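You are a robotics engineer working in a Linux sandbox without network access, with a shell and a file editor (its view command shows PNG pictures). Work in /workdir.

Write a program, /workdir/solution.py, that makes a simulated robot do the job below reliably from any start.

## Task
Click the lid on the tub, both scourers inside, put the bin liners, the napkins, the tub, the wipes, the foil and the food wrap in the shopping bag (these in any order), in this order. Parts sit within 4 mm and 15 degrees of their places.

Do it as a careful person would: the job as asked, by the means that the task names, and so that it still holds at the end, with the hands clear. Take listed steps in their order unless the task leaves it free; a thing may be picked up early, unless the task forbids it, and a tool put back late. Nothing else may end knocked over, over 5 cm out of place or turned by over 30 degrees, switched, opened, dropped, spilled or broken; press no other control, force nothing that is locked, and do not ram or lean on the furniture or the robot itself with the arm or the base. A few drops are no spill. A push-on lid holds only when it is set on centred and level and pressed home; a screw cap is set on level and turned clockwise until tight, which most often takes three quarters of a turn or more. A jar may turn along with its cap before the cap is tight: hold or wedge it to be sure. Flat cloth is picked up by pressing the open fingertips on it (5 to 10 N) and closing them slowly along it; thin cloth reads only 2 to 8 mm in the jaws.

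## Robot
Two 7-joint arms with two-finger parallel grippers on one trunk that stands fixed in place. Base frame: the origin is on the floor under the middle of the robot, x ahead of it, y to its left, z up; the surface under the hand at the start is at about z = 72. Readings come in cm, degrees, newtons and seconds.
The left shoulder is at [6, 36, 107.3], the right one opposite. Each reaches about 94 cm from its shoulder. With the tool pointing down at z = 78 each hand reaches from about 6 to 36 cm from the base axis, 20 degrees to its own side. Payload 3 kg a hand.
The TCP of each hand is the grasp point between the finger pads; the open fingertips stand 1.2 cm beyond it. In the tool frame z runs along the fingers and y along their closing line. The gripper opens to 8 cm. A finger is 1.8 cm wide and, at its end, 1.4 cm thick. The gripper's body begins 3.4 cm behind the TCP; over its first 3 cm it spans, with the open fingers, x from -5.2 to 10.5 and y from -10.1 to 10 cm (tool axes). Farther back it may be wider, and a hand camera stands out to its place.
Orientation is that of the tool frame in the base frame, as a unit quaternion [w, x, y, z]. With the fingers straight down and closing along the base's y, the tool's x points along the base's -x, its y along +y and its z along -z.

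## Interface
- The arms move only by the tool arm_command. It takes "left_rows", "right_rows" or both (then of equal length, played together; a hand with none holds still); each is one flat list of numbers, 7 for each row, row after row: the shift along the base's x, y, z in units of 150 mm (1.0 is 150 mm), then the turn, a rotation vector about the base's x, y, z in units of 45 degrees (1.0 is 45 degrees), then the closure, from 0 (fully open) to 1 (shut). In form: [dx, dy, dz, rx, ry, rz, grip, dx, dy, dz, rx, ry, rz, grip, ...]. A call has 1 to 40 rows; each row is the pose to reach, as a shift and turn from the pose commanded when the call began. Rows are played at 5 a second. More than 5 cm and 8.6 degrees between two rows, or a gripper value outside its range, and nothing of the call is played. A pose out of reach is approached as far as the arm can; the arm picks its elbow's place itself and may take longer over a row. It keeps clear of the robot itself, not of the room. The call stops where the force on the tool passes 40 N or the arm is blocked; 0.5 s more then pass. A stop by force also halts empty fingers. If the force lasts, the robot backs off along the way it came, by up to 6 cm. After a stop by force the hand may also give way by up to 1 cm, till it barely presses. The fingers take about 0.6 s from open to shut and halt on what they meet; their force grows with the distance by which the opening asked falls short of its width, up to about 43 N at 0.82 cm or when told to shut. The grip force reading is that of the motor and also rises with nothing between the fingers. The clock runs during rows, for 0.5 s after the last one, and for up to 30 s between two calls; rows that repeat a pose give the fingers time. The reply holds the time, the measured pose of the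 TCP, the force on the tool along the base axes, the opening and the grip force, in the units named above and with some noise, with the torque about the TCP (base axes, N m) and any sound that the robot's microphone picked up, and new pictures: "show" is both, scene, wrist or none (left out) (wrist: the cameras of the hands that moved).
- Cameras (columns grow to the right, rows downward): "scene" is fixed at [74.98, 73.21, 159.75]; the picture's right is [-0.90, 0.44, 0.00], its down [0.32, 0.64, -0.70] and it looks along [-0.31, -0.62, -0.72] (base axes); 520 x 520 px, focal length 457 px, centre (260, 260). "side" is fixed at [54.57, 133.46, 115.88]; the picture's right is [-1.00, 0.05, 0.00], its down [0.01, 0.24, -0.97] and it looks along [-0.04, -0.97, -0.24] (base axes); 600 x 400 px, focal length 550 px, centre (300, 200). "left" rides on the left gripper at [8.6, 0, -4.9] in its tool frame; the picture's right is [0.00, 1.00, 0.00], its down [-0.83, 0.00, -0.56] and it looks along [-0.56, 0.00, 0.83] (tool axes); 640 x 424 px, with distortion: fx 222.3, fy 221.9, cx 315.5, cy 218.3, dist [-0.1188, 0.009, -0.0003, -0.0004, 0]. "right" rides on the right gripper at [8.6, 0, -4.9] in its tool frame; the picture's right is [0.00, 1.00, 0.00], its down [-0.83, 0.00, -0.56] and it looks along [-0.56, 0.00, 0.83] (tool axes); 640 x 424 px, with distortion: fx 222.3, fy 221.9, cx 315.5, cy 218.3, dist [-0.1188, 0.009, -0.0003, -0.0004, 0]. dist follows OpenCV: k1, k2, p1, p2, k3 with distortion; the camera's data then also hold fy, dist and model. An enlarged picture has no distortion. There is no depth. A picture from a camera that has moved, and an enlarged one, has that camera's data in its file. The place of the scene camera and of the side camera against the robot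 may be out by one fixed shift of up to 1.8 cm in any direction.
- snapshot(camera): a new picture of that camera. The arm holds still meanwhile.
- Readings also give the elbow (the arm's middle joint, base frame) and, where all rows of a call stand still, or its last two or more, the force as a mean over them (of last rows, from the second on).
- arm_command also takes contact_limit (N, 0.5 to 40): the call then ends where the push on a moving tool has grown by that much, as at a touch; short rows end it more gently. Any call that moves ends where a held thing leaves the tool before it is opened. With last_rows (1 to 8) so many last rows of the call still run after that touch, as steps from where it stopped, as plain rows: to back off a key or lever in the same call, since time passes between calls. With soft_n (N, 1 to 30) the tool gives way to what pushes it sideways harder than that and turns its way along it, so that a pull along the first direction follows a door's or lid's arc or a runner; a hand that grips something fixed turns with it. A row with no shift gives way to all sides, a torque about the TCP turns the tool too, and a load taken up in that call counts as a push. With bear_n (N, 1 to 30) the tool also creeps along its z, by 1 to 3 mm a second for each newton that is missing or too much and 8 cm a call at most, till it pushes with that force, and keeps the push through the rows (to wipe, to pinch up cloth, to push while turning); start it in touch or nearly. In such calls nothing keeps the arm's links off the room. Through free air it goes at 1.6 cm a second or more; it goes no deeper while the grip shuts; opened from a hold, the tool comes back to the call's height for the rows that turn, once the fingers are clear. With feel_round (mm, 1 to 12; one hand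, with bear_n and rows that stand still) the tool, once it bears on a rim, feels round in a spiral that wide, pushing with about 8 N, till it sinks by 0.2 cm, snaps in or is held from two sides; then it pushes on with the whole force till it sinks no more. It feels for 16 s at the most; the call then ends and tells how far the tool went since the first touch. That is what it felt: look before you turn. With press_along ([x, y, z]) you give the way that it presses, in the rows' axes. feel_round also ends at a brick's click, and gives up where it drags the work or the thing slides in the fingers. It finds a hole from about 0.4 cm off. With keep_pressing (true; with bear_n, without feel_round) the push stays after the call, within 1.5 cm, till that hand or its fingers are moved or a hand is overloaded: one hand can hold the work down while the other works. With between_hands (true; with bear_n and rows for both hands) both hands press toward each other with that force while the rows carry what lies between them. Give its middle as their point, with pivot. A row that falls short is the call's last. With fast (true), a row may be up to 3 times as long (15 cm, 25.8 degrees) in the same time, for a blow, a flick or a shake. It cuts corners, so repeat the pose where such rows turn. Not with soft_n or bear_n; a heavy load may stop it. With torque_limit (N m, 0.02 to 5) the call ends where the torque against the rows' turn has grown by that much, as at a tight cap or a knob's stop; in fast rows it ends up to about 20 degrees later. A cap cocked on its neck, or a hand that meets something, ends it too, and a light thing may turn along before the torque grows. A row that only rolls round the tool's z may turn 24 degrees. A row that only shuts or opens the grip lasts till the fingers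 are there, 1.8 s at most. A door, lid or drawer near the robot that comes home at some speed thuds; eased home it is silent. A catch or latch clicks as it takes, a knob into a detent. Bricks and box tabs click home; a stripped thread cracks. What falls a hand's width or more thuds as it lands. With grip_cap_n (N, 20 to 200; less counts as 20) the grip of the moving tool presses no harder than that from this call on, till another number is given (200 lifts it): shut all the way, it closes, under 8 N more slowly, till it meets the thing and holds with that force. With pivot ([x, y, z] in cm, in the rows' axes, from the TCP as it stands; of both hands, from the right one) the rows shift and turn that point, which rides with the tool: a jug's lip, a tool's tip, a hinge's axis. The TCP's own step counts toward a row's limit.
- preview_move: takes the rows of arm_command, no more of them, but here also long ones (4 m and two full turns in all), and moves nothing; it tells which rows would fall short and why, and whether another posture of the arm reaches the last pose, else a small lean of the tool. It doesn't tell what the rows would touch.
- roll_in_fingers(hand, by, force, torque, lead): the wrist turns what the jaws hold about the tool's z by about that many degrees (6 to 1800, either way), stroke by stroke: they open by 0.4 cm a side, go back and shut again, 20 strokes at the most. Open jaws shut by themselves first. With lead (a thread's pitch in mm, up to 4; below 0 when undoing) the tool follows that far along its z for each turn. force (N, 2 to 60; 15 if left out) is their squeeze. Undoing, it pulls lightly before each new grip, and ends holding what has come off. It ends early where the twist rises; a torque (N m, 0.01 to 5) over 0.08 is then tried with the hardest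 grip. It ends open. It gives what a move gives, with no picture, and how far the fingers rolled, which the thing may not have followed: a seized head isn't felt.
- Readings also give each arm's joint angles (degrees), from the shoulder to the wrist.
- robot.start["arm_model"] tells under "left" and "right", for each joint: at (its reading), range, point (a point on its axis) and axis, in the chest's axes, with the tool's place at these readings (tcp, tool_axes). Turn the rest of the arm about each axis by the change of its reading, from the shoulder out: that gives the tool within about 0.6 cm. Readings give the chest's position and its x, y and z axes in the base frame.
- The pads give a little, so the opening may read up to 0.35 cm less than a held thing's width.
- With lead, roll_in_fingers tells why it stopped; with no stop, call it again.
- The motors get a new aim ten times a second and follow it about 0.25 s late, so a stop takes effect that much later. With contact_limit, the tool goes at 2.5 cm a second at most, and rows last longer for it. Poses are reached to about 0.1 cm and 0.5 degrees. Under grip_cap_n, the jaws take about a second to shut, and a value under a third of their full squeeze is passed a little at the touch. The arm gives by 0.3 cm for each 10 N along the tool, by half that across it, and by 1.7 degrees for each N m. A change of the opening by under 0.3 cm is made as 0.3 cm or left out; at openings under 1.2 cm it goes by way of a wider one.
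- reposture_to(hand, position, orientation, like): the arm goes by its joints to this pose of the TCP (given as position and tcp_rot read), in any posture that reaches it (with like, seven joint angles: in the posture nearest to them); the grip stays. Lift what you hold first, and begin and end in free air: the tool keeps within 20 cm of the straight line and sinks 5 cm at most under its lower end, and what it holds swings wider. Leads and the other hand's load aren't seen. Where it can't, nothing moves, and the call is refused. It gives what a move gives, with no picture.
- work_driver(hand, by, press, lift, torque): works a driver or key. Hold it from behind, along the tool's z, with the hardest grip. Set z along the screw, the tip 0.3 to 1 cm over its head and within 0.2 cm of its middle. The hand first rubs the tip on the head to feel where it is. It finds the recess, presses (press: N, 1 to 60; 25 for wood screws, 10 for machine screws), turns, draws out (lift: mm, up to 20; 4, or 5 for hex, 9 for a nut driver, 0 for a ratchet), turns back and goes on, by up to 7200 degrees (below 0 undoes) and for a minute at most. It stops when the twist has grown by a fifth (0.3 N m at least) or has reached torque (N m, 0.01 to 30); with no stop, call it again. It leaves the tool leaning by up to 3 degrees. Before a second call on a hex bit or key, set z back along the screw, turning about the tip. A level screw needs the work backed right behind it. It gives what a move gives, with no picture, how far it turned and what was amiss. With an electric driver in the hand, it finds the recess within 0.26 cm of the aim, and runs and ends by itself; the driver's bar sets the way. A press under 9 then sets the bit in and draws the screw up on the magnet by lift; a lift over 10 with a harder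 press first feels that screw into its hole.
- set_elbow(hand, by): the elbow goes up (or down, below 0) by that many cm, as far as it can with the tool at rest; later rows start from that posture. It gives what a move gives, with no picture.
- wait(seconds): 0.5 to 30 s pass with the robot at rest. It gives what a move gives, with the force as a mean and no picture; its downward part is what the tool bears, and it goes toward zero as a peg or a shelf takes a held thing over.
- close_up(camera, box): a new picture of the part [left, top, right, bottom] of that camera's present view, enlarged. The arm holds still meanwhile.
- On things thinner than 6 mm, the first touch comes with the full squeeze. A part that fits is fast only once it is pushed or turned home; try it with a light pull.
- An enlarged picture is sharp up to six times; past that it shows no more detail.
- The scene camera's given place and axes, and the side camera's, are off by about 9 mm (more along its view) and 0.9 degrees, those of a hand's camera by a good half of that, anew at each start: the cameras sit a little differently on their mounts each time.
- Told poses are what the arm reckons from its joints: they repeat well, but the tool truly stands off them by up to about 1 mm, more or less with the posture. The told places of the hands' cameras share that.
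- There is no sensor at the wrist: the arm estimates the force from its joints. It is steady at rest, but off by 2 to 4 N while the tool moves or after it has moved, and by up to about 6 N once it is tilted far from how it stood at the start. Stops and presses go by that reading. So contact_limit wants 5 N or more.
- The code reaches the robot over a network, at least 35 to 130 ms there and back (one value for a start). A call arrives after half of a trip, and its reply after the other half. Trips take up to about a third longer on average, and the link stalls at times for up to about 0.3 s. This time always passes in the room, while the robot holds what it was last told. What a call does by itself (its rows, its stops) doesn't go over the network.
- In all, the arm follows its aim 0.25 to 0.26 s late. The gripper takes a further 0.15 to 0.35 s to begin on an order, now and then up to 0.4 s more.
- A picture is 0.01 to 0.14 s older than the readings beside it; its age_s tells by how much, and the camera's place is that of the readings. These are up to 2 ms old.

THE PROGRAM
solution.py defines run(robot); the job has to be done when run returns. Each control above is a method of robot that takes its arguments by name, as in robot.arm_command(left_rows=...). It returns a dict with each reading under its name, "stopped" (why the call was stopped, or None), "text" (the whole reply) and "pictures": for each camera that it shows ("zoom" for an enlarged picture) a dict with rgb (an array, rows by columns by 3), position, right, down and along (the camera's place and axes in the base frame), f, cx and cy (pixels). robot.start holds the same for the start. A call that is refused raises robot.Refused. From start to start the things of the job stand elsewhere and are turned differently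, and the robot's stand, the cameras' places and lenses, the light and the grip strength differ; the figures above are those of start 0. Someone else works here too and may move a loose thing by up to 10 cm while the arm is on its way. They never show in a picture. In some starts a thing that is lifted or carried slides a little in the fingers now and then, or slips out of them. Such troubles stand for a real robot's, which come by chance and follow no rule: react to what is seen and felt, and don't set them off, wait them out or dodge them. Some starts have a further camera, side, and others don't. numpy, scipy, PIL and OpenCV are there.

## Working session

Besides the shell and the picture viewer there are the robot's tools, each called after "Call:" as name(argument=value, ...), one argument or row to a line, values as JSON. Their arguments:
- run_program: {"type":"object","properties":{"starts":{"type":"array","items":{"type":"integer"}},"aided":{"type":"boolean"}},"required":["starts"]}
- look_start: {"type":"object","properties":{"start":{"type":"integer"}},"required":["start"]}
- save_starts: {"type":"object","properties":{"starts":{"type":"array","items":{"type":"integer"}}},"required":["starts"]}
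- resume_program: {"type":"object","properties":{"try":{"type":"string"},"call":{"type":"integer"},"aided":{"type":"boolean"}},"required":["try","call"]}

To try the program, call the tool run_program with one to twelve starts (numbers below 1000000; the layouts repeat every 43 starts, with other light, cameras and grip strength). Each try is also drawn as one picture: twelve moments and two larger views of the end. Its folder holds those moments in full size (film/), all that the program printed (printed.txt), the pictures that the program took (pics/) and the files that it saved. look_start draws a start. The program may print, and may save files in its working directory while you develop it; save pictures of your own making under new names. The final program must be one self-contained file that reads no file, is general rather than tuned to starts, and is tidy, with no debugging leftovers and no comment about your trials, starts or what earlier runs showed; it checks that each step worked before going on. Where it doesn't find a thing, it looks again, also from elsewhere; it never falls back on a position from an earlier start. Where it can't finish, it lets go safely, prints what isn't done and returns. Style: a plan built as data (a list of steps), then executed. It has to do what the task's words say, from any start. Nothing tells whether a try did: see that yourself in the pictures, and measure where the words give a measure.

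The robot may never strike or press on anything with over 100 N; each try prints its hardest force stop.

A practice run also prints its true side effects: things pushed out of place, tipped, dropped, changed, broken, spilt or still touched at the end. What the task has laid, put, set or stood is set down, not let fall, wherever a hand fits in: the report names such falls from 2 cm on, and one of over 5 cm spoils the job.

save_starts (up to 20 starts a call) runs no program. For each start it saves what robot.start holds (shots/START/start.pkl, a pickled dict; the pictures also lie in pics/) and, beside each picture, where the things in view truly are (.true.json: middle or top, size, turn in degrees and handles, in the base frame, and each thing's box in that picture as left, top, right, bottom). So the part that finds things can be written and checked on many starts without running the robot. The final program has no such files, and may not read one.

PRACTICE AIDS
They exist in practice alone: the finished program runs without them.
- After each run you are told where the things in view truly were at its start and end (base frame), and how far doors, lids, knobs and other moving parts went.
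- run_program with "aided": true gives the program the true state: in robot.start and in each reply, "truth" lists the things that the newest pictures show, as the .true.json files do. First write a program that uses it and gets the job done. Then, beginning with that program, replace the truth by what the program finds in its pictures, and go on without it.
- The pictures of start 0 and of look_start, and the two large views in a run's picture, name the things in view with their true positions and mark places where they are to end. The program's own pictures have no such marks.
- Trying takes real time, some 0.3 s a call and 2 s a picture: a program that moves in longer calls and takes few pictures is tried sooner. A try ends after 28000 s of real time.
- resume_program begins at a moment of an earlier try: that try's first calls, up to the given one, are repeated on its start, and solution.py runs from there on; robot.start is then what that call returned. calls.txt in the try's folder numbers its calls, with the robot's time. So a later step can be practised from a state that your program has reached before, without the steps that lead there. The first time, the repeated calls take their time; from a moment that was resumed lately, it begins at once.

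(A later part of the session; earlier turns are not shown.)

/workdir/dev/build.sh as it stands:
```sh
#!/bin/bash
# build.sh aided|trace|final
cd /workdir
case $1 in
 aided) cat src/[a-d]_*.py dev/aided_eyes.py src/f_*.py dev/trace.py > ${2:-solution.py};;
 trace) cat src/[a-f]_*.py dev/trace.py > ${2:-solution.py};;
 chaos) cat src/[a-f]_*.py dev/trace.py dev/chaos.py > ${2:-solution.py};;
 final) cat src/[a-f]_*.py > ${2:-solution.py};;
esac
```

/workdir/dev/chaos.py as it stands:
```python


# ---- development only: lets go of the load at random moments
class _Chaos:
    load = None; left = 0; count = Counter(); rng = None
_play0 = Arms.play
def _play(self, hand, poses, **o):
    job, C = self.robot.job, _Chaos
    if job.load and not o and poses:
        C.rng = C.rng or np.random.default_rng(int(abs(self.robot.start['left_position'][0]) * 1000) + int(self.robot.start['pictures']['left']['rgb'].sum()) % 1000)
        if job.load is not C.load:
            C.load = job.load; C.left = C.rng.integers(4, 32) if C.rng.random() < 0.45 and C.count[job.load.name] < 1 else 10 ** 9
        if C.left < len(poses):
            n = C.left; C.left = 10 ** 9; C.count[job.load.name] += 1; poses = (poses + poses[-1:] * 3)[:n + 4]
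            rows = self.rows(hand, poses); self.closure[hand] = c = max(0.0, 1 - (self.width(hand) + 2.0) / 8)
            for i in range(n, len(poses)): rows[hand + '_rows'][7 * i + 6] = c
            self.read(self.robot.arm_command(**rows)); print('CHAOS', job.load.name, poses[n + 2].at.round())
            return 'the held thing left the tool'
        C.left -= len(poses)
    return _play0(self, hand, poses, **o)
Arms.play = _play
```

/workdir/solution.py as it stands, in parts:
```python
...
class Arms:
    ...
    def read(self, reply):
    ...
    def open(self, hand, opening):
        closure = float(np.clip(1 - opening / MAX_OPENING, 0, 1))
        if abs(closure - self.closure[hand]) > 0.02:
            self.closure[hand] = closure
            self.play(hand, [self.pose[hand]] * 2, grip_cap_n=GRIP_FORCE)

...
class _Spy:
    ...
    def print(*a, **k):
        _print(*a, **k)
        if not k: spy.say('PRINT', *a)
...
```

```bash
cd /workdir && ALL=1 W=200 dev/lg.sh 118_1043 | head -30; cat src/c_planner.py
```

```text
#1 t=0 seen 1.0s foil (31.8,-56.0,270) d0.17 e0.14  
#1 t=0 ===== put_in_bag ['foil']
#2 t=0 preview right hand would fall short: row 1 (row 1: the arm would meet the robot's body; short by 13.0 cm and 0.0 degrees; another posture of the arm reaches the last pose)
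#3 t=454.5 r 5 [31.76, -55.92, 84.96] F [0.2, -1.0, -1.7] w 8.0 ff 0.1 q [34, -74, -92, 162, -87, 74, -74]  right hand out of reach, approached as far as the arm can: row 1 (row 1: the arm would meet 
#4 t=456.5 REPOSTURE right [32.6, -31.3, -85.8, 164.1, -62.2, 35.9, -85.1] None
#5 t=458.0 r 5 [31.68, -55.94, 97.99] F [-0.3, -0.2, -1.3] w 8.0 ff 0.1 q [15, -53, -55, 162, -47, 65, -91] 
#6 t=461.4 r 14 [50.06, -25.03, 117.99] F [-1.4, -2.0, -1.0] w 8.0 ff 0.1 q [26, -19, -10, 123, -3, 77, 17] 
#7 t=462.4 REPOSTURE right [17.5, -19.1, -3.1, 122.8, -0.9, 76.5, 14.9] None
#9 t=462.4 transfer 0.1s foil right c0.4 [ 31.8 -56.   75.3] y90 p0 r0 o6.8 0.0 step[0. 0.]
#10 t=466.0 r 14 [31.8, -56.07, 98.0] F [-0.2, -1.3, 0.4] w 8.0 ff 0.0 q [8, -46, -49, 162, -40, 59, -98] 
#11 t=466.0 seen 0.5s   
#13 t=466.0 transfer 0.0s foil right c0.5 [ 31.8 -56.   75.3] y90 p0 r0 o6.8 0.0 step[0. 0.]
#14 t=468.7 r 6 [31.84, -55.95, 82.5] F [-0.7, 0.3, 0.3] w 8.0 ff 0.0 q [45, -7, -90, 167, -30, 15, -107] 
#15 t=468.7 seen 0.4s foil (31.8,-56.0,270) d0.17 e0.15  
#17 t=468.7 transfer 0.0s foil right c0.4 [ 31.8 -56.   75.3] y90 p0 r0 o6.8 0.0 step[0. 0.]
#18 t=470.1 r 1 [31.83, -56.03, 82.46] F [0.0, 0.1, 1.0] w 8.0 ff 0.0 q [45, -7, -91, 167, -30, 14, -107] 
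#19 t=471.9 r 2 [31.84, -56.02, 82.47] F [0.0, -0.2, -0.2] w 6.79 ff 0.1 q [45, -7, -91, 167, -30, 14, -107] 
#20 t=473.1 r 3 [31.86, -55.88, 78.93] F [0.1, -1.8, 1.1] w 6.79 ff 0.0 q [88, -14, -140, 163, -56, 11, -87] 
#21 t=473.1 LASTLOOK foil | merit 0.86 seen 1.00 doubt 0.16 shift 0.04
#22 t=476.2 r 12 [31.72, -56.06, 75.26] F [-1.1, -1.1, -2.4] w 6.79 ff 0.1 q [84, -28, -141, 156, -82, 17, -67] {'contact_limit': 8}
#23 t=479.3 r 4 [31.71, -56.05, 75.28] F [-1.2, -1.6, -2.4] w 4.13 ff 20.0 q [84, -28, -141, 156, -82, 17, -67] 
#24 t=480.5 r 3 [31.89, -56.02, 78.93] F [1.0, -1.1, -1.5] w 4.13 ff 20.6 q [75, -18, -129, 161, -66, 16, -80] 
#25 t=481.7 r 3 [31.77, -55.97, 82.5] F [-0.7, -4.0, -2.8] w 4.13 ff 20.1 q [45, -11, -94, 166, -41, 17, -99] 
#26 t=481.7 placement 0.0s foil right c0.4 [ 41.7 -13.2  75.6] y42 p0 r0 o4.9 0.0 step[0. 0.]
#27 t=483.6 r 6 [31.8, -56.0, 98.05] F [-0.6, -1.3, -1.8] w 4.13 ff 20.1 q [8, -47, -50, 162, -40, 59, -97] 
#28 t=486.4 r 11 [41.69, -13.04, 97.98] F [-1.0, -0.5, -1.0] w 4.13 ff 20.0 q [38, -13, -6, 148, -2, 46, -9] 
#29 t=486.4 seen 0.5s   
#30 t=486.4 placement 0.0s foil right c0.2 [ 41.7 -13.2  75.6] y42 p0 r0 o4.9 0.0 step[0. 0.]
#31 t=487.8 r 1 [41.68, -13.25, 97.96] F [-0.6, -0.7, -2.2] w 4.13 ff 20.5 q [38, -14, -6, 149, -2, 45, -9] 
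#32 t=490.7 r 12 [41.68, -13.09, 77.14] F [0.4, -2.5, -0.7] w 4.13 ff 20.6 q [38, 20, -4, 150, 6, 10, -14] 


# --------------------------------------------------------------------------- planning

@dataclass(frozen=True)
class Grip:
    """How the hand sits on a level thing: along it, over its middle, and leaning."""
    along: float
    rise: float
    pitch: float
    tilt: float = 0.0       # how much further the hand leans once the thing is lifted

    def carrying(self, solid):
        """The grip on a level stand-in for the tilted thing, which reaches as low as its low end."""
        along, _, rise = about(1, self.tilt) @ vec(self.along, 0, self.rise)
        return Grip(along, rise + solid.size[0] / 2 * np.sin(np.radians(abs(self.tilt))), self.pitch + self.tilt)

    def offset(self, yaw, roll):
        return about(2, yaw) @ about(0, roll) @ vec(self.along, 0, self.rise)

    def pose(self, solid, yaw, roll=0.0):
        return Pose(solid.centre + self.offset(yaw, roll), yaw, self.pitch, roll)

    def held(self, solid, pose):
        """Where the solid is with the hand at that pose."""
        return replace(solid, centre=pose.at - self.offset(pose.yaw, pose.roll), yaw=pose.yaw)


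@dataclass(frozen=True, eq=False)
class Goal:
    """A place for a thing; `beside` names the things that it is meant to touch there."""
    solid: Solid
    cost: float = 0.0
    in_bag: bool = False
    beside: tuple = ()


@dataclass(frozen=True, eq=False)
class Way:
    """Four poses that lead from the travel height down to a thing or its place."""
    cost: float
    hand: str
    high: Pose
    hover: Pose
    near: Pose
    end: Pose
    opening: float
    grip: Grip = None
    goal: Goal = None

    @property
    def poses(self):
        return [self.high, self.hover, self.near, self.end]


SHIFTS = (0.0, 1.2, -1.2, 3.0, -3.0, 5.0, -5.0)
PITCHES = (0, 15, -15, 28, -28, 34, 40, 50)
ASKEW = list(product((0, 24, -24, 12, -12), (0, 12, -12)))       # turns and rolls off square to a box
ROLLS = (0, 10, -10, 20, -20, 29, -29)
SIDESTEPS = [vec(0, 0, 0)] + [8.0 * heading(angle) for angle in range(0, 360, 45)]
ROLLING_STROKE, ROLLING_GAIN = 8.0, 2.7      # a stroke over the top of a roll, and how far that rolls it
# The way of the fingers that fold a handle out: distance inside its wall, height and lean of the hand.
# Close to the shoulder the hand has to lean, and so to end higher. It must not turn: a twisted strap snags.
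HANDLE_LIFT = [(14.5, 100, 20), (14.5, 85.4, 20), (10, 93, 18)]
HANDLE_ENDINGS = ([(4, 97.5, 14), (-2, 98, 10), (-7, 95, 5), (-10, 91, 0), (-11, 88, 0), (-9, 102, 0)],
                  [(4, 97.5, 22), (-2, 98, 30), (-6.5, 96.8, 37), (-10, 94.5, 42), (-5, 102, 42)])


def tightness(clearance, least=0.05):
    return 4.0 * max(0.0, 1.2 - clearance) ** 2 if clearance > least else np.inf


def effort(hand, poses):
    strain = max(pose.strain(hand) for pose in poses)
    return 2.0 * strain ** 6 if strain < 1.0 else np.inf


def cheapest_first(rough, work_out, limit=np.inf):
    """Yield (cost, result) by rising cost, working out no more options than that takes.

    Rough is a list, or a rising stream, of (part of the cost, option); work_out gives (the rest, result).
    """
    heap = []
    if isinstance(rough, list):
        rough = sorted(rough, key=itemgetter(0))
    for order, (part, option) in enumerate(chain(rough, [(np.inf, None)])):
        while heap and heap[0][0] <= part:
            yield heapq.heappop(heap)[::2]
        if part >= limit:
            return
        rest, result = work_out(option)
        if part + rest < limit:
            heapq.heappush(heap, (part + rest, order, result))


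def between(start, end, spacing=3.5, angle=15.0):
    distance, turn = start.away_from(end)
    steps = int(np.ceil(max(distance / spacing, turn / angle, 1.0)))
    return [start.towards(end, (i + 1) / steps) for i in range(steps)]


class Planner:
    """Chooses hands, grips and ways that stay clear of everything the world knows of."""

    def __init__(self, world, arms):
        self.world, self.arms = world, arms

    def detour(self, hand, pose):
        distance, turn = self.arms.pose[hand].away_from(pose.wound(hand))
        return 0.004 * distance + 0.002 * turn

    def swept(self, hand, poses, opening, load=None):
        """Points of the hand, and of the (grip, solid) that it holds, at all the poses."""
        points = [part for pose in poses for part in (pose.body(hand), pose.fingers(opening))]
        if load:
            points += [load[0].held(load[1], pose).surface() for pose in poses]
        return np.vstack(points)

    def crowding(self, points, ignored):
        """Cost of coming close to things; the bag gives a little, where nothing else will do."""
        off_bag = gap(points, [self.world.bag]) - 0.3
        return max(tightness(gap(points, self.world.obstacles('bag', *ignored))),
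                   -0.3 * off_bag if 'bag' in ignored else tightness(off_bag, least=-1.6))

    def brushing(self, points):
        """Cost of coming close to the handles, which give way."""
        depth = 0.0
        for handle in self.world.handles():
            level = handle.inner(points[(points[:, 2] > handle.bottom) & (points[:, 2] < handle.top + 3)])
            depth = (handle.size[:2] / 2 + 1.0 - np.abs(level[:, :2])).min(1).max(initial=depth)
        return 0.5 * depth + 0.1 * depth ** 2

    def way_down(self, hand, end, opening, ignored, load=None):
        """The best way from the travel height to a pose near the table."""
        def work_out(option):
            step, unwind = option
            near = replace(end.raised(3.6), pitch=end.pitch + (load[0].tilt if load else 0.0))
            hover = replace(near, at=near.at + 3.6 * UP + step, yaw=near.yaw - unwind)
            high = hover.level_with(TRAVEL_Z)
            poses = [end, near] + between(near, hover) + between(hover, high)
            cost = effort(hand, poses)
            if cost < np.inf:
                points = self.swept(hand, poses[2:], opening, load)
                cost += self.crowding(points, ignored) + 0.5 * self.brushing(end.body(hand))
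                cost += 1.5 * self.brushing(self.swept(hand, [hover] + between(hover, high), opening, load))
            return cost, (high, hover, near, end)

        twist = end.twist(hand)
        unwinds = (0.0, 20 * np.sign(twist)) if abs(twist) > 135 else (0.0,)
        rough = [(0.5 * step.any() + 0.04 * abs(unwind), (step, unwind)) for step in SIDESTEPS for unwind in unwinds]
        cost, poses = next(cheapest_first(rough, work_out), (np.inf, [end] * 4))
        return Way(cost, hand, *poses, opening)

    def way_on_table(self, hand, grip, solid, end, ignored):
        """The way to take a solid from the table or to set it down there."""
        skew = 0.0 if solid.size[0] == solid.size[1] else nearest_turn(end.yaw - solid.yaw, 0, 180)
        askew = np.radians(np.hypot(skew, 0 if solid.roll else end.roll))
        width = solid.size[1] / np.cos(askew) + 1.8 * np.tan(askew)
        body, fingers = end.body(hand), end.fingers(width)
        over_table = (fingers[:, 2].min() - TABLE_Z - 0.12) / max(0.01, np.sin(np.radians(abs(end.roll))))
        beside = gap(fingers, self.world.obstacles(*ignored))
        slack = min(1.3, (MAX_OPENING - width) / 2, beside / 2 + 0.1, over_table)
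        clearance = min(gap(body, [solid]) + 0.4, body[:, 2].min() - TABLE_Z)
        cost = max(self.crowding(body, ignored), tightness(clearance)) + tightness(slack + 0.15)
        if abs(skew) > 1:       # the closing jaws swing the thing square, into whatever is there
            cost += 0.4 * min(0.0, gap(grip.held(solid, end).surface(), self.world.obstacles(*ignored))) ** 2
        if cost == np.inf or slack < 0.25:
            return Way(np.inf, hand, *[end] * 4, width)
        way = self.way_down(hand, end, width + 2 * slack, ignored, (grip, solid))
        return replace(way, cost=way.cost + cost, grip=grip)

    def way_in_bag(self, hand, grip, solid, end):
        """The way to set a solid down in the bag: in through the middle, then aside."""
        opening = solid.size[1] + 0.7
        contents = self.world.contents()
        body, fingers = end.body(hand), end.fingers(opening)
        outline = np.vstack([body, fingers, solid.surface()])
        clearance = min(self.world.room_in_bag(outline), gap(body, contents + [solid]) + 0.2,
                        gap(fingers, contents) + 0.4, body[:, 2].min() - TABLE_Z - BAG_FLOOR)
        if clearance < 0.05:
            return Way(np.inf, hand, *[end] * 4, opening)
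        inward = (self.world.bag.centre - solid.centre) * [1, 1, 0]
        step = max((inward * part for part in (0.0, 0.15, 0.3)),
                   key=lambda step: self.world.room_in_bag(outline + step))
        clear_of = max([solid.bottom] + [other.top for other in contents])
        near = end.shifted(UP * max(2.0, clear_of + 0.8 - solid.bottom))
        hover = near.shifted(step + UP)
        high = hover.level_with(TRAVEL_Z)
        cost = tightness(clearance) + effort(hand, [high, hover, end])
        return Way(cost, hand, high, hover, near, end, opening, grip)

    def way_to_fallen(self, hand, grip, solid, end):
        """The way to take a solid in the bag: like setting it down, but from higher and with wider jaws."""
        way = self.way_in_bag(hand, grip, solid, end)
        slack = np.clip(gap(end.fingers(solid.size[1]), self.world.contents()), 0.7, 2.0)
        return replace(way, hover=way.hover.shifted(4.0 * UP), near=way.near.shifted(1.5 * UP),
                       opening=solid.size[1] + slack)

    def ways_to_put(self, name, hand, grip, goals):
        """Ways to set down the thing as it is held, the best first."""
        def work_out(option):
            goal, flip, roll = option
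            end = grip.pose(goal.solid, goal.solid.yaw + flip, roll).wound(hand)
            if end.strain(hand) > 1.0:
                return np.inf, None
            if goal.in_bag:
                way = self.way_in_bag(hand, grip, goal.solid, end)
            else:
                way = self.way_on_table(hand, grip, goal.solid, end, (name,) + goal.beside)
            return way.cost + self.detour(hand, end), replace(way, goal=goal)

        rough = [(goal.cost + 0.01 * abs(roll), (goal, flip, roll))
                 for goal, flip in product(goals, (0, 180))
                 for roll in (ROLLS if goal.solid.roll and goal.in_bag else (0,))]
        return (replace(way, cost=cost) for cost, way in cheapest_first(rough, work_out))

    def ways_to_take(self, name, solid, exact=False, like=None, limit=np.inf):
        """Ways to take the thing, the best first; `like` keeps to the grip of an earlier way.

        A thing taken askew stays partly so in the jaws, which will not do where its place is to be exact.
        """
        def work_out(option):
            hand, grip, yaw, roll, skew = option
            end = replace(grip.pose(solid, yaw, roll), yaw=yaw + skew).wound(hand)
            if end.strain(hand) > 1.0:
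                return np.inf, None
            if is_fallen:
                way = self.way_to_fallen(hand, grip, solid, end)
            else:
                way = self.way_on_table(hand, grip, solid, end, ignored)
            return way.cost + self.detour(hand, end), way

        kind, is_round, is_fallen = KINDS[name], name in SCOURERS, self.world.is_in_bag(solid)
        ignored = (name, 'bag') if self.world.is_on_wall(solid) else (name,)
        yaws = range(0, 360, 30) if is_round else (solid.yaw, solid.yaw + 180)
        shifts = [shift for shift in SHIFTS if abs(shift) <= max(solid.size[0] / 2 - 2.45, 0)]
        pitches = [pitch for pitch in PITCHES if pitch >= 0 or solid.size[0] / 2 < CAMERA_AT[0]]
        styles = [(0.0, 0, kind.tilt), (0.0, 0, -kind.tilt)] if kind.tilt else list(product(shifts, pitches, (0.0,)))
        twists = [(0, 0)] if exact or is_round or is_fallen or kind.tilt else ASKEW
        if solid.roll:
            twists = list(product((0,) if exact else (0, 24, -24), ROLLS))
        rough = []
        for hand, (shift, pitch, tilt), (skew, roll) in product(SHOULDERS, styles, twists):
            askew = np.hypot(skew, 0 if solid.roll else roll)
            grip = Grip(shift, solid.size[2] / 2 - kind.depth + 0.3 * bool(askew), pitch, tilt)
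            if like is None or (hand, grip) == (like.hand, like.grip):
                cost = 0.04 * abs(pitch) + 0.03 * abs(roll) + (0.3 + 0.75 * kind.fins) * abs(shift) + 0.15 * askew
                rough += [(cost + 0.3 * (hand != self.arms.working), (hand, grip, yaw, roll, skew)) for yaw in yaws]
        return cheapest_first(rough, work_out, limit)

    def first_followable(self, ways, lead=()):
        """The first way that the arm can really follow; ways like a refused one are passed over."""
        refused = []
        for way in islice(ways, 60):
            if any(way.hand == other.hand and way.end.is_near(other.end, 8.0, 15.0) for other in refused):
                continue
            if self.arms.can_follow(way.hand, [*lead, *way.poses]):
                return way
            refused.append(way)
            if len(refused) == 6:
                break
        return None

    def transfer(self, name, goals, limit=np.inf, like=None):
        """The best way to take the thing such that it can go on to a goal, or None."""
        @lru_cache(maxsize=None)
        def onward(hand, grip):
            put = next(self.ways_to_put(name, hand, grip.carrying(solid), goals), None)
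            return put.cost if put else np.inf

        solid, bound = self.world.loose[name], like.cost + 1.5 if like else limit
        takes = self.ways_to_take(name, solid, any(goal.in_bag or goal.beside for goal in goals), like, bound)
        for cost, take in islice(cheapest_first(takes, lambda way: (onward(way.hand, way.grip), way), bound), 12):
            if self.arms.can_follow(take.hand, take.poses) and self.first_followable(
                    self.ways_to_put(name, take.hand, take.grip.carrying(solid), goals), take.poses + [take.high]):
                return replace(take, cost=cost)
        return self.transfer(name, goals, limit) if like else None

    def placement(self, name, hand, grip, goals):
        return self.first_followable(self.ways_to_put(name, hand, grip, goals))

    def ways_straight_down(self, name, solid, hands, depth):
        """Upright ways onto the middle of the solid, the best first."""
        grip = Grip(0.0, solid.size[2] / 2 - depth, 0.0)
        ends = [(hand, grip.pose(solid, solid.yaw + flip).wound(hand)) for hand in hands for flip in (0, 180)]
        ways = [self.way_on_table(hand, grip, solid, end, (name,)) for hand, end in ends if end.strain(hand) < 1]
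        return sorted((way for way in ways if way.cost < np.inf),
                      key=lambda way: way.cost + self.detour(way.hand, way.end))

    def bag_goals(self, name, leeway):
        """Steady places in the bag: close to the thing's slot (leeway 0), round about it (1) or anywhere (2)."""
        solid, (x, y, yaw, height) = KINDS[name].at(0, 0, 0), SLOTS[name]
        steps = range(-3, 4) if leeway else (0, 1, -1)
        places = [(x + 0.8 * i, y + 0.8 * j, yaw + 7 * k) for i, j, k in product(steps, repeat=3)]
        if leeway > 1:
            places = product(np.arange(-4.5, 5, 1.5), np.arange(-9, 9.1, 1.5), range(0, 180, 15))
        goals = []
        for u, v, angle in places:
            there = self.world.from_bag(replace(solid, centre=vec(u, v, 0), yaw=angle))
            clearance = self.world.room_in_bag(there.surface(50.0))
            if clearance < 0.2:
                continue
            there, margin = self.world.rested_in_bag(there, 1.8 if KINDS[name].tilt else 0.35)
            over = max(0.0, there.bottom - TABLE_Z - BAG_FLOOR - height)
            off = np.hypot(u - x, v - y) + 0.1 * abs(nearest_turn(angle, yaw, 180) - yaw)
            cost = min(1.2 * off, 3.0) + over + tightness(margin / 1.6)
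            if cost < np.inf and there.top < self.world.bag.top - 1:
                goals.append(Goal(there, cost, in_bag=True))
        if not goals and leeway < 2:
            return self.bag_goals(name, leeway + 1)
        return sorted(goals, key=lambda goal: goal.cost)[:60]

    def is_handy(self, name, solid, hand):
        """Whether that hand can come straight down on the solid with room to spare."""
        return any(way.cost < 1.5 and way.end.strain(hand) < 0.8
                   for way in self.ways_straight_down(name, solid, [hand], KINDS[name].depth))

    def free_spots(self, name, solid, hands):
        """Places on the table, near where the solid is, that are handy for one of the hands."""
        def work_out(there):
            free = (self.world.on_table(there, 2.5)
                    and gap(there.surface(), self.world.obstacles(name)) > 2.5
                    and any(self.is_handy(name, there, hand) for hand in hands))
            return (0.0 if free else np.inf), there

        table = self.world.table
        xs, ys = (np.arange(-half + 6, half - 5, 4.0) for half in table.size[:2] / 2)
        rough = []
        for x, y, yaw in product(xs, ys, range(0, 180, 30)):
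            there = replace(solid, centre=table.outer([x, y, solid.size[2] / 2]), yaw=yaw)
            rough.append((0.04 * np.linalg.norm((there.centre - solid.centre)[:2]), there))
        return [Goal(there, cost) for cost, there in islice(cheapest_first(rough, work_out), 80)]

    def pushing_pose(self, name, side, turn, pitch):
        """The pose and opening that push the thing towards that side: from behind, or from inside the tub."""
        solid = self.world.loose[name]
        depth, face = solid.size[1::-1] if side % 180 else solid.size[:2]
        height = solid.size[2] * 0.85 if solid.roll else max(2.3, solid.size[2] * 0.6)
        pose = Pose(solid.centre, solid.yaw + turn, pitch).level_with(TABLE_Z + height)
        if name == 'tub' and not self.world.seated and turn % 180:
            return pose.shifted(0.022 * pitch * heading(pose.yaw) - 0.3 * UP), 3.4
        opening = 0.5 if (turn - side) % 180 else min(4.8, face - 3.0)
        fingers, direction = pose.fingers(opening), heading(solid.yaw + side)
        ahead = (fingers[fingers[:, 2] < solid.top + 0.4] - pose.at) @ direction
        return pose.shifted(-(depth / 2 + ahead.max(initial=0.0) + 0.25) * direction), opening

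    def rolling_pose(self, name, side, turn, pitch):
        """The pose and opening from which the fingertips, drawn over a roll, roll it towards that side."""
        solid, opening = self.world.loose[name], 3.0
        pose, direction = Pose(solid.centre, solid.yaw + turn, pitch), heading(solid.yaw + side)
        lowest = min(pose.fingers(opening), key=itemgetter(2))
        behind = solid.size[1] / 2 + (lowest - solid.centre) @ direction
        return pose.shifted((solid.top - 0.25 - lowest[2]) * UP - behind * direction), opening

    def shove(self, name):
        """A way down to the thing, a stroke that makes it easier to take, and how far it follows; or None."""
        world, solid = self.world, self.world.loose[name]

        @lru_cache(maxsize=None)
        def onward(side, length):
            there = solid.shifted(length * heading(solid.yaw + side))
            outline = there.surface(1.5)
            if length and not (world.on_table(there, 1.0) and gap(outline, [world.bag] + world.furniture()) > 0.2):
                return np.inf
            jostling = max(0.0, 0.5 - gap(outline, world.others(name)))
            return 2.0 * jostling + next(self.ways_to_take(name, there), (np.inf,))[0]

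        def work_out(option):
            hand, end, opening, side, length, rolling = option
            stroke, gain = np.outer((ROLLING_STROKE, ROLLING_GAIN) if rolling else (length, length),
                                    heading(solid.yaw + side))
            body = end.body(hand)
            points = np.vstack([body, end.fingers(opening)])
            passed = np.vstack([points + stroke * part for part in (0.0, 0.5, 1.0)] + [points + stroke + 6 * UP])
            cost = effort(hand, [end.shifted(stroke)]) + 0.3 * self.crowding(passed, (name,))
            cost += 0.3 * tightness(min(body[:, 2].min() - TABLE_Z - 0.3, gap(body, [solid])))
            if cost == np.inf or not onward(side, length) < onward(0, 0.0) - 1.0:
                return np.inf, None
            way = self.way_down(hand, end, opening, (name,))
            return cost + 0.5 * way.cost + onward(side, length), (way, stroke, gain)

        rough, quarters = [], range(0, 360, 90)
        for side, turn, pitch, rolling in product(quarters, quarters, (0, 15, -15, 25, -25, 35), (False, True)):
            if rolling and not (solid.roll and side % 180 and turn % 180):
                continue
            end, opening = (self.rolling_pose if rolling else self.pushing_pose)(name, side, turn, pitch)
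            for hand, length in product(SHOULDERS, (4.0, 6.0, 8.5, 11.5)):
                if end.strain(hand) < 1.0:
                    cost = 0.02 * abs(pitch) + 0.15 * length + 1.5 * (opening < 1 or rolling)
                    rough.append((cost, (hand, end.wound(hand), opening, side, length, rolling)))
        for _, (way, stroke, gain) in islice(cheapest_first(rough, work_out), 8):
            if self.arms.can_follow(way.hand, way.poses + [way.end.shifted(stroke)]):
                return way, stroke, gain
        return None

    def handle_arc(self, wall):
        """A hand and the poses that swing the handle of that wall from over the opening to outside."""
        bag = replace(self.world.bag, yaw=self.world.bag.yaw + 90 - 90 * wall)
        rough = []
        for hand, side, pitch, (cost, ending) in product(SHOULDERS, (1, -1), (0, 20, -20), enumerate(HANDLE_ENDINGS)):
            start = Pose(bag.centre, bag.yaw + 90 * side, pitch, 20 * side).wound(hand)
            poses = [replace(start, at=bag.outer([x - bag.size[0] / 2, 0, z - bag.centre[2]]), roll=lean * side)
                     for x, z, lean in HANDLE_LIFT + ending]
            rough.append((cost + effort(hand, poses) + 0.1 * abs(pitch) + self.detour(hand, poses[0]), (hand, poses)))
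        options = (option for _, option in cheapest_first(rough, lambda option: (0.0, option)))
        return next((option for option in options if self.arms.can_follow(*option)), None)

    def viewpoint(self, target, height, slant, avoid):
        """A hand and a pose that look down at the target, away from earlier camera places."""
        rough = []
        for hand, back, yaw in product(SHOULDERS, (0.15, 0.3, 0.45, 0.6), range(0, 360, 30)):
            camera = vec(target[0], target[1], TABLE_Z + height) - back * height * heading(yaw)
            pose = Pose(camera - about(2, yaw) @ FINGERS_DOWN @ CAMERA_AT, yaw).wound(hand)
            cost = effort(hand, [pose]) + 4 * abs(back - slant) + 2 * self.detour(hand, pose)
            cost += 0.3 * (hand != self.arms.working)
            cost += sum(0.15 * max(0.0, 20.0 - np.linalg.norm(camera - other)) for other in avoid)
            rough.append((cost, (hand, pose, camera)))

        def work_out(option):
            hand, pose, camera = option
            cost = 0.0
            if self.world.table:
                cost += tightness(gap(pose.body(hand), self.world.furniture()) - 2.0)
            if self.world.bag and self.world.bag.distance(target) > 0:
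                sight = camera + np.linspace(0, 0.9, 30)[:, None] * (target - camera)
                cost += 1.5 * max(0.0, 2.0 - gap(sight, [self.world.bag]))
                cost += 0.4 * max(0.0, 2.0 - gap(sight, self.world.handles()))
            return cost, (hand, pose)

        options = (option for _, option in islice(cheapest_first(rough, work_out), 8))
        return next(((hand, pose) for hand, pose in options if self.arms.can_follow(hand, [pose])), None)

    def is_clear(self, hand, start, end, load):
        """Whether the hand may go straight from one pose to the other."""
        poses = between(start, end)
        points = self.swept(hand, poses, self.arms.width(hand), load and (load.grip, load.solid))
        return (effort(hand, poses) < np.inf and gap(points, self.world.obstacles()) > 1.0
                and gap(points, self.world.handles()) > 0.5)
```

```bash
cd /workdir && dev/build.sh final && wc -l solution.py && awk 'length>120{print FILENAME": "FNR}' solution.py; python3 -m pyflakes solution.py 2>&1 | head; python3 -c "
import ast,re
src=open('solution.py').read(); t=ast.parse(src)
names=[n.name for n in ast.walk(t) if isinstance(n,(ast.FunctionDef,ast.ClassDef))]+[x.id for n in t.body if isinstance(n,ast.Assign) for tt in n.targets for x in ast.walk(tt) if isinstance(x,ast.Name)]
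for n in set(names):
    if len(re.findall(r'\b'+n+r'\b',src))<2: print('unused',n)
"; grep -n "open(\|pickle\|truth" solution.py | grep -v "arms.open\|self.open\|def open"
```

```text
2083 solution.py
python3.13: No module named pyflakes
unused run
```

Call:
run_program(
  starts=[1048,1049,1050,1051,1052,1053,1054,1055,1056,1057,1067,1086],
  aided=false,
)

```text
start 1048: the program ran to its end; ended at 585 s after 415 calls; force stops 0; side effects: none; picture: runs/119_start1048/film.png
truly, at the start (base frame, cm): tub middle [53.8, 9.1, 73.0], turned -77.0 degrees; steel scourer middle [72.7, -3.3, 73.7], turned 98.0 degrees; steel scourer middle [55.5, -5.7, 73.7], turned -105.0 degrees; tub lid middle [41.1, 11.7, 73.4], turned -25.0 degrees; bin liners middle [46.5, -8.1, 74.6], turned -85.0 degrees; shopping bag middle [47.5, -29.0, 79.2]; napkins middle [59.1, -52.3, 74.1], turned 38.0 degrees; wipes middle [57.6, -66.7, 73.6], turned -67.0 degrees; foil middle [36.6, -70.0, 74.1], turned -77.0 degrees; food wrap middle [46.5, -60.3, 74.1], turned 178.0 degrees
truly, at the end (base frame, cm): tub middle [48.7, -30.1, 81.0], turned -135.0 degrees; steel scourer middle [50.5, -28.6, 82.2], turned 57.0 degrees; steel scourer middle [47.0, -32.1, 81.9], turned -124.0 degrees; tub lid middle [48.8, -30.3, 82.8], turned -135.0 degrees; bin liners middle [43.8, -21.0, 74.6], turned -46.0 degrees; shopping bag middle [46.7, -29.0, 79.3]; napkins middle [50.3, -26.1, 78.3]; wipes middle [47.4, -33.8, 77.8]; foil middle [46.8, -27.9, 74.1], turned -139.0 degrees; food wrap middle [47.5, -36.4, 74.2], turned 128.0 degrees
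Done.

start 1049: the program ran to its end; ended at 637 s after 480 calls; force stops 0; side effects: none; picture: runs/119_start1049/film.png
truly, at the start (base frame, cm): tub middle [42.0, -23.0, 73.0], turned 10.0 degrees; steel scourer middle [31.4, -20.7, 73.7], turned 47.0 degrees; steel scourer middle [37.2, -9.9, 73.7], turned -93.0 degrees; tub lid middle [55.8, -1.2, 73.4], turned -158.0 degrees; bin liners middle [60.7, -11.8, 74.6], turned -65.0 degrees; shopping bag middle [42.5, -44.0, 79.2]; napkins middle [60.6, -58.9, 74.1], turned 86.0 degrees; wipes middle [56.5, -87.8, 73.6], turned 146.0 degrees; foil middle [32.0, -82.9, 74.1], turned 90.0 degrees; food wrap middle [38.5, -72.6, 74.1], turned -177.0 degrees
truly, at the end (base frame, cm): tub middle [47.9, -42.1, 77.3], turned -151.0 degrees; steel scourer middle [49.9, -40.2, 77.0], turned -178.0 degrees; steel scourer middle [46.0, -42.3, 78.9], turned 64.0 degrees; tub lid middle [47.9, -40.9, 78.6], turned 29.0 degrees; bin liners middle [38.7, -35.6, 74.6], turned 134.0 degrees; shopping bag middle [42.1, -43.9, 79.3]; napkins middle [38.3, -32.0, 78.2]; wipes middle [42.5, -47.7, 77.8]; foil middle [40.9, -42.1, 74.1], turned 45.0 degrees; food wrap middle [42.1, -49.7, 74.1], turned -51.0 degrees
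Setback: the place of the lid has changed
Setback: no hand can take the napkins to its place
Setback: no hand can take the napkins to its place
Set down in the bag, but not to be made out there: the closed tub
Done.

start 1050: the program ran to its end; ended at 457 s after 382 calls; force stops 0; side effects: none; picture: runs/119_start1050/film.png
truly, at the start (base frame, cm): tub middle [60.7, 37.8, 73.0], turned 3.0 degrees; steel scourer middle [45.9, 40.1, 73.7], turned -108.0 degrees; steel scourer middle [46.6, 24.4, 73.7], turned 115.0 degrees; tub lid middle [68.0, 16.0, 73.4], turned -17.0 degrees; bin liners middle [48.0, 49.8, 74.6], turned -109.0 degrees; shopping bag middle [47.4, 1.0, 79.2]; napkins middle [67.0, -13.0, 74.1], turned 151.0 degrees; wipes middle [63.4, -40.2, 73.6], turned -93.0 degrees; foil middle [39.7, -31.8, 74.1], turned -84.0 degrees; food wrap middle [49.3, -26.9, 74.1], turned 7.0 degrees
truly, at the end (base frame, cm): tub middle [48.7, 0.2, 81.1], turned 40.0 degrees; steel scourer middle [46.9, -1.6, 82.0], turned -100.0 degrees; steel scourer middle [50.6, 1.5, 82.2], turned 65.0 degrees; tub lid middle [48.8, 0.0, 82.9], turned 40.0 degrees; bin liners middle [43.8, 9.1, 74.6], turned -46.0 degrees; shopping bag middle [46.7, 1.0, 79.3]; napkins middle [50.7, 3.7, 78.2]; wipes middle [47.0, -3.5, 77.8]; foil middle [46.5, 2.3, 74.2], turned -138.0 degrees; food wrap middle [47.2, -5.9, 74.2], turned 129.0 degrees
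Setback: the foil slipped out
Done.

start 1051: the program ran to its end; ended at 431 s after 357 calls; force stops 0; side effects: none; picture: runs/119_start1051/film.png
truly, at the start (base frame, cm): tub middle [68.1, 27.3, 73.0], turned 23.0 degrees; steel scourer middle [53.7, 29.1, 73.7], turned 88.0 degrees; steel scourer middle [45.8, 26.3, 73.7], turned 134.0 degrees; tub lid middle [57.4, 39.8, 73.4], turned 141.0 degrees; bin liners middle [85.6, 33.1, 74.6], turned 126.0 degrees; shopping bag middle [57.4, 1.0, 79.2]; napkins middle [79.9, -18.1, 74.1], turned 35.0 degrees; wipes middle [63.0, -39.4, 73.6], turned 1.0 degrees; foil middle [53.3, -33.9, 74.1], turned 75.0 degrees; food wrap middle [78.7, -42.4, 74.1], turned 26.0 degrees
truly, at the end (base frame, cm): tub middle [58.4, -0.5, 81.0], turned -142.0 degrees; steel scourer middle [60.3, 0.7, 82.1], turned -85.0 degrees; steel scourer middle [56.6, -2.3, 81.9], turned 27.0 degrees; tub lid middle [58.4, -0.7, 82.8], turned 38.0 degrees; bin liners middle [53.8, 9.2, 74.6], turned -46.0 degrees; shopping bag middle [56.7, 1.0, 79.3]; napkins middle [60.4, 4.1, 78.3]; wipes middle [57.1, -3.8, 77.8]; foil middle [56.5, 1.7, 74.2], turned 43.0 degrees; food wrap middle [57.5, -5.8, 74.2], turned -51.0 degrees
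Done.

start 1052: the program ran to its end; ended at 469 s after 378 calls; force stops 0; side effects: none; picture: runs/119_start1052/film.png
truly, at the start (base frame, cm): tub middle [52.2, 20.9, 73.0], turned 18.0 degrees; steel scourer middle [49.0, 35.8, 73.7], turned -23.0 degrees; steel scourer middle [34.5, 35.3, 73.7], turned 113.0 degrees; tub lid middle [30.9, 22.1, 73.4], turned -104.0 degrees; bin liners middle [67.5, 15.5, 74.6], turned 36.0 degrees; shopping bag middle [42.4, -4.0, 79.2]; napkins middle [63.2, -21.9, 74.1], turned -98.0 degrees; wipes middle [48.6, -49.3, 73.6], turned -176.0 degrees; foil middle [33.5, -40.2, 74.1], turned -95.0 degrees; food wrap middle [40.7, -36.5, 74.1], turned 179.0 degrees
truly, at the end (base frame, cm): tub middle [43.8, -5.0, 81.0], turned 37.0 degrees; steel scourer middle [45.8, -3.8, 82.1], turned -18.0 degrees; steel scourer middle [41.9, -6.8, 81.9], turned 118.0 degrees; tub lid middle [43.9, -5.2, 82.8], turned -142.0 degrees; bin liners middle [38.8, 3.8, 74.6], turned -48.0 degrees; shopping bag middle [41.8, -3.9, 79.3]; napkins middle [45.8, -0.5, 78.2]; wipes middle [42.4, -8.6, 77.8]; foil middle [40.9, -2.8, 74.2], turned -137.0 degrees; food wrap middle [42.0, -10.5, 74.2], turned -50.0 degrees
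Done.

start 1053: the program ran to its end; ended at 484 s after 389 calls; force stops 0; side effects: none; picture: runs/119_start1053/film.png
truly, at the start (base frame, cm): tub middle [63.0, 14.9, 73.0], turned 81.0 degrees; steel scourer middle [38.3, 36.1, 73.7], turned 53.0 degrees; steel scourer middle [47.0, 22.2, 73.7], turned -112.0 degrees; tub lid middle [51.1, 42.1, 73.4], turned -163.0 degrees; bin liners middle [68.1, 30.4, 74.6], turned -114.0 degrees; shopping bag middle [47.4, 1.0, 79.2]; napkins middle [72.6, -14.9, 74.1], turned -153.0 degrees; wipes middle [54.7, -42.8, 73.6], turned -175.0 degrees; foil middle [38.8, -30.2, 74.1], turned -87.0 degrees; food wrap middle [45.5, -28.2, 74.1], turned 179.0 degrees
truly, at the end (base frame, cm): tub middle [48.6, 0.3, 81.0], turned 41.0 degrees; steel scourer middle [46.7, -1.6, 81.9], turned 97.0 degrees; steel scourer middle [50.5, 1.6, 82.2], turned 19.0 degrees; tub lid middle [48.6, 0.1, 82.8], turned -139.0 degrees; bin liners middle [44.1, 9.4, 74.6], turned -46.0 degrees; shopping bag middle [46.7, 1.1, 79.3]; napkins middle [50.5, 4.6, 78.3]; wipes middle [47.5, -3.8, 77.8]; foil middle [46.2, 2.4, 74.1], turned -137.0 degrees; food wrap middle [47.3, -5.1, 74.2], turned 130.0 degrees
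Done.

start 1054: the program ran to its end; ended at 456 s after 370 calls; force stops 0; side effects: none; picture: runs/119_start1054/film.png
truly, at the start (base frame, cm): tub middle [35.9, 21.6, 73.0], turned -102.0 degrees; steel scourer middle [57.0, 29.9, 73.7], turned -77.0 degrees; steel scourer middle [32.2, 35.3, 73.7], turned 72.0 degrees; tub lid middle [47.6, 27.0, 73.4], turned -110.0 degrees; bin liners middle [63.3, 13.3, 74.6], turned 153.0 degrees; shopping bag middle [42.4, -4.0, 79.2]; napkins middle [53.4, -24.1, 74.1], turned 8.0 degrees; wipes middle [67.0, -41.3, 73.6], turned -176.0 degrees; foil middle [32.0, -41.0, 74.1], turned 94.0 degrees; food wrap middle [42.3, -39.3, 74.1], turned 179.0 degrees
truly, at the end (base frame, cm): tub middle [43.5, -5.3, 81.0], turned -140.0 degrees; steel scourer middle [41.6, -7.2, 81.9], turned -63.0 degrees; steel scourer middle [45.4, -4.0, 82.1], turned -62.0 degrees; tub lid middle [43.6, -5.5, 82.8], turned -140.0 degrees; bin liners middle [38.7, 4.2, 74.6], turned -45.0 degrees; shopping bag middle [41.7, -4.0, 79.3]; napkins middle [45.7, -0.6, 78.3]; wipes middle [42.3, -8.6, 77.8]; foil middle [41.7, -2.7, 74.2], turned -139.0 degrees; food wrap middle [42.3, -11.2, 74.2], turned 129.0 degrees
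Done.

start 1055: the program ran to its end; ended at 482 s after 369 calls; force stops 0; side effects: none; picture: runs/119_start1055/film.png
truly, at the start (base frame, cm): tub middle [60.9, 13.7, 73.0], turned 13.0 degrees; steel scourer middle [32.9, 30.2, 73.7], turned 38.0 degrees; steel scourer middle [45.1, 26.0, 73.7], turned -34.0 degrees; tub lid middle [62.0, 32.0, 73.4], turned -145.0 degrees; bin liners middle [68.6, 1.0, 74.6], turned -28.0 degrees; shopping bag middle [47.4, -9.0, 79.2]; napkins middle [62.6, -32.3, 74.1], turned -144.0 degrees; wipes middle [61.0, -52.8, 73.6], turned -8.0 degrees; foil middle [35.8, -36.5, 74.1], turned -92.0 degrees; food wrap middle [43.7, -40.8, 74.1], turned -172.0 degrees
truly, at the end (base frame, cm): tub middle [48.7, -9.5, 81.1], turned -138.0 degrees; steel scourer middle [50.6, -8.1, 82.3], turned -104.0 degrees; steel scourer middle [46.9, -11.4, 81.9], turned -172.0 degrees; tub lid middle [48.7, -9.7, 82.9], turned 42.0 degrees; bin liners middle [43.7, -1.0, 74.6], turned -47.0 degrees; shopping bag middle [46.8, -9.0, 79.3]; napkins middle [50.7, -5.5, 78.3]; wipes middle [47.3, -13.9, 77.8]; foil middle [46.7, -8.0, 74.2], turned -137.0 degrees; food wrap middle [47.4, -16.3, 74.2], turned -51.0 degrees
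Done.

start 1056: the program ran to its end; ended at 462 s after 371 calls; force stops 0; side effects: none; picture: runs/119_start1056/film.png
truly, at the start (base frame, cm): tub middle [56.2, 23.3, 73.0], turned -16.0 degrees; steel scourer middle [66.6, 26.8, 73.7], turned -32.0 degrees; steel scourer middle [36.3, 16.7, 73.7], turned -53.0 degrees; tub lid middle [59.9, 44.8, 73.4], turned 52.0 degrees; bin liners middle [75.3, 16.1, 74.6], turned -142.0 degrees; shopping bag middle [52.4, -4.0, 79.2]; napkins middle [71.7, -29.1, 74.1], turned 126.0 degrees; wipes middle [83.6, -37.3, 73.6], turned 168.0 degrees; foil middle [43.0, -32.8, 74.1], turned -89.0 degrees; food wrap middle [51.0, -36.2, 74.1], turned 176.0 degrees
truly, at the end (base frame, cm): tub middle [53.5, -4.6, 81.0], turned 39.0 degrees; steel scourer middle [55.4, -3.3, 82.1], turned 73.0 degrees; steel scourer middle [51.7, -6.4, 81.9], turned 72.0 degrees; tub lid middle [53.6, -4.8, 82.8], turned -141.0 degrees; bin liners middle [47.4, 5.5, 74.6], turned 133.0 degrees; shopping bag middle [51.6, -3.7, 79.3]; napkins middle [55.3, -0.3, 78.3]; wipes middle [52.0, -8.3, 77.8]; foil middle [51.3, -1.9, 74.2], turned -138.0 degrees; food wrap middle [51.8, -10.7, 74.2], turned 129.0 degrees
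Done.

start 1057: the program ran to its end; ended at 452 s after 373 calls; force stops 0; side effects: none; picture: runs/119_start1057/film.png
truly, at the start (base frame, cm): tub middle [52.9, 30.5, 73.0], turned 177.0 degrees; steel scourer middle [55.2, 44.1, 73.7], turned -59.0 degrees; steel scourer middle [42.4, 34.7, 73.7], turned -22.0 degrees; tub lid middle [74.4, 14.0, 73.4], turned 97.0 degrees; bin liners middle [65.6, 41.4, 74.6], turned 13.0 degrees; shopping bag middle [47.4, 1.0, 79.2]; napkins middle [72.7, -21.3, 74.1], turned 73.0 degrees; wipes middle [59.2, -47.8, 73.6], turned 83.0 degrees; foil middle [37.6, -33.9, 74.1], turned -97.0 degrees; food wrap middle [51.5, -27.6, 74.1], turned 170.0 degrees
truly, at the end (base frame, cm): tub middle [48.8, 0.3, 81.0], turned -140.0 degrees; steel scourer middle [50.7, 1.6, 82.2], turned -17.0 degrees; steel scourer middle [47.0, -1.5, 81.9], turned 17.0 degrees; tub lid middle [48.8, 0.1, 82.8], turned -140.0 degrees; bin liners middle [43.9, 8.8, 74.6], turned -47.0 degrees; shopping bag middle [46.7, 1.0, 79.3]; napkins middle [50.7, 4.4, 78.3]; wipes middle [47.4, -3.6, 77.8]; foil middle [46.8, 2.0, 74.2], turned -137.0 degrees; food wrap middle [47.2, -5.9, 74.2], turned 129.0 degrees
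Setback: the place of the foil has changed
Done.

start 1067: the program ran to its end; ended at 496 s after 405 calls; force stops 0; side effects: none; picture: runs/119_start1067/film.png
truly, at the start (base frame, cm): tub middle [59.9, 22.6, 73.0], turned 25.0 degrees; steel scourer middle [48.8, 27.0, 73.7], turned 130.0 degrees; steel scourer middle [76.2, 42.5, 73.7], turned 133.0 degrees; tub lid middle [63.7, 42.8, 73.4], turned -148.0 degrees; bin liners middle [73.4, 28.4, 74.6], turned 130.0 degrees; shopping bag middle [57.4, 1.0, 79.2]; napkins middle [59.7, -23.3, 74.1], turned -35.0 degrees; wipes middle [79.5, -44.2, 73.6], turned 66.0 degrees; foil middle [46.4, -31.3, 74.1], turned -82.0 degrees; food wrap middle [62.3, -43.2, 74.1], turned -16.0 degrees
truly, at the end (base frame, cm): tub middle [59.2, -1.5, 81.1], turned -140.0 degrees; steel scourer middle [61.1, -0.1, 82.2], turned -105.0 degrees; steel scourer middle [57.4, -3.3, 82.0], turned 76.0 degrees; tub lid middle [59.3, -1.7, 82.9], turned 40.0 degrees; bin liners middle [54.4, 7.2, 74.6], turned -48.0 degrees; shopping bag middle [57.1, -1.0, 79.3]; napkins middle [61.2, 2.5, 78.3]; wipes middle [57.8, -5.6, 77.8]; foil middle [56.8, 0.1, 74.2], turned 40.0 degrees; food wrap middle [57.3, -8.2, 74.2], turned -53.0 degrees
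Done.

start 1086: the program ran to its end; ended at 506 s after 399 calls; force stops 0; side effects: none; picture: runs/119_start1086/film.png
truly, at the start (base frame, cm): tub middle [35.8, 16.4, 73.0], turned -168.0 degrees; steel scourer middle [38.3, 34.2, 73.7], turned -141.0 degrees; steel scourer middle [34.5, 25.0, 73.7], turned -17.0 degrees; tub lid middle [61.0, 26.4, 73.4], turned -79.0 degrees; bin liners middle [52.0, 7.9, 74.6], turned 161.0 degrees; shopping bag middle [42.4, -14.0, 79.2]; napkins middle [58.1, -28.5, 74.1], turned -96.0 degrees; wipes middle [70.3, -48.7, 73.6], turned 159.0 degrees; foil middle [31.5, -57.0, 74.1], turned 85.0 degrees; food wrap middle [40.3, -43.2, 74.1], turned 169.0 degrees
truly, at the end (base frame, cm): tub middle [43.4, -14.6, 81.0], turned -139.0 degrees; steel scourer middle [45.2, -13.3, 82.2], turned -100.0 degrees; steel scourer middle [41.5, -16.5, 81.9], turned 30.0 degrees; tub lid middle [43.4, -14.8, 82.8], turned 41.0 degrees; bin liners middle [37.8, -6.8, 74.6], turned -47.0 degrees; shopping bag middle [41.7, -14.0, 79.3]; napkins middle [44.9, -10.2, 78.3]; wipes middle [42.5, -18.4, 77.8]; foil middle [41.9, -12.4, 74.2], turned 43.0 degrees; food wrap middle [42.7, -20.1, 74.2], turned 128.0 degrees
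Setback: the place of the lid has changed
Done.
```

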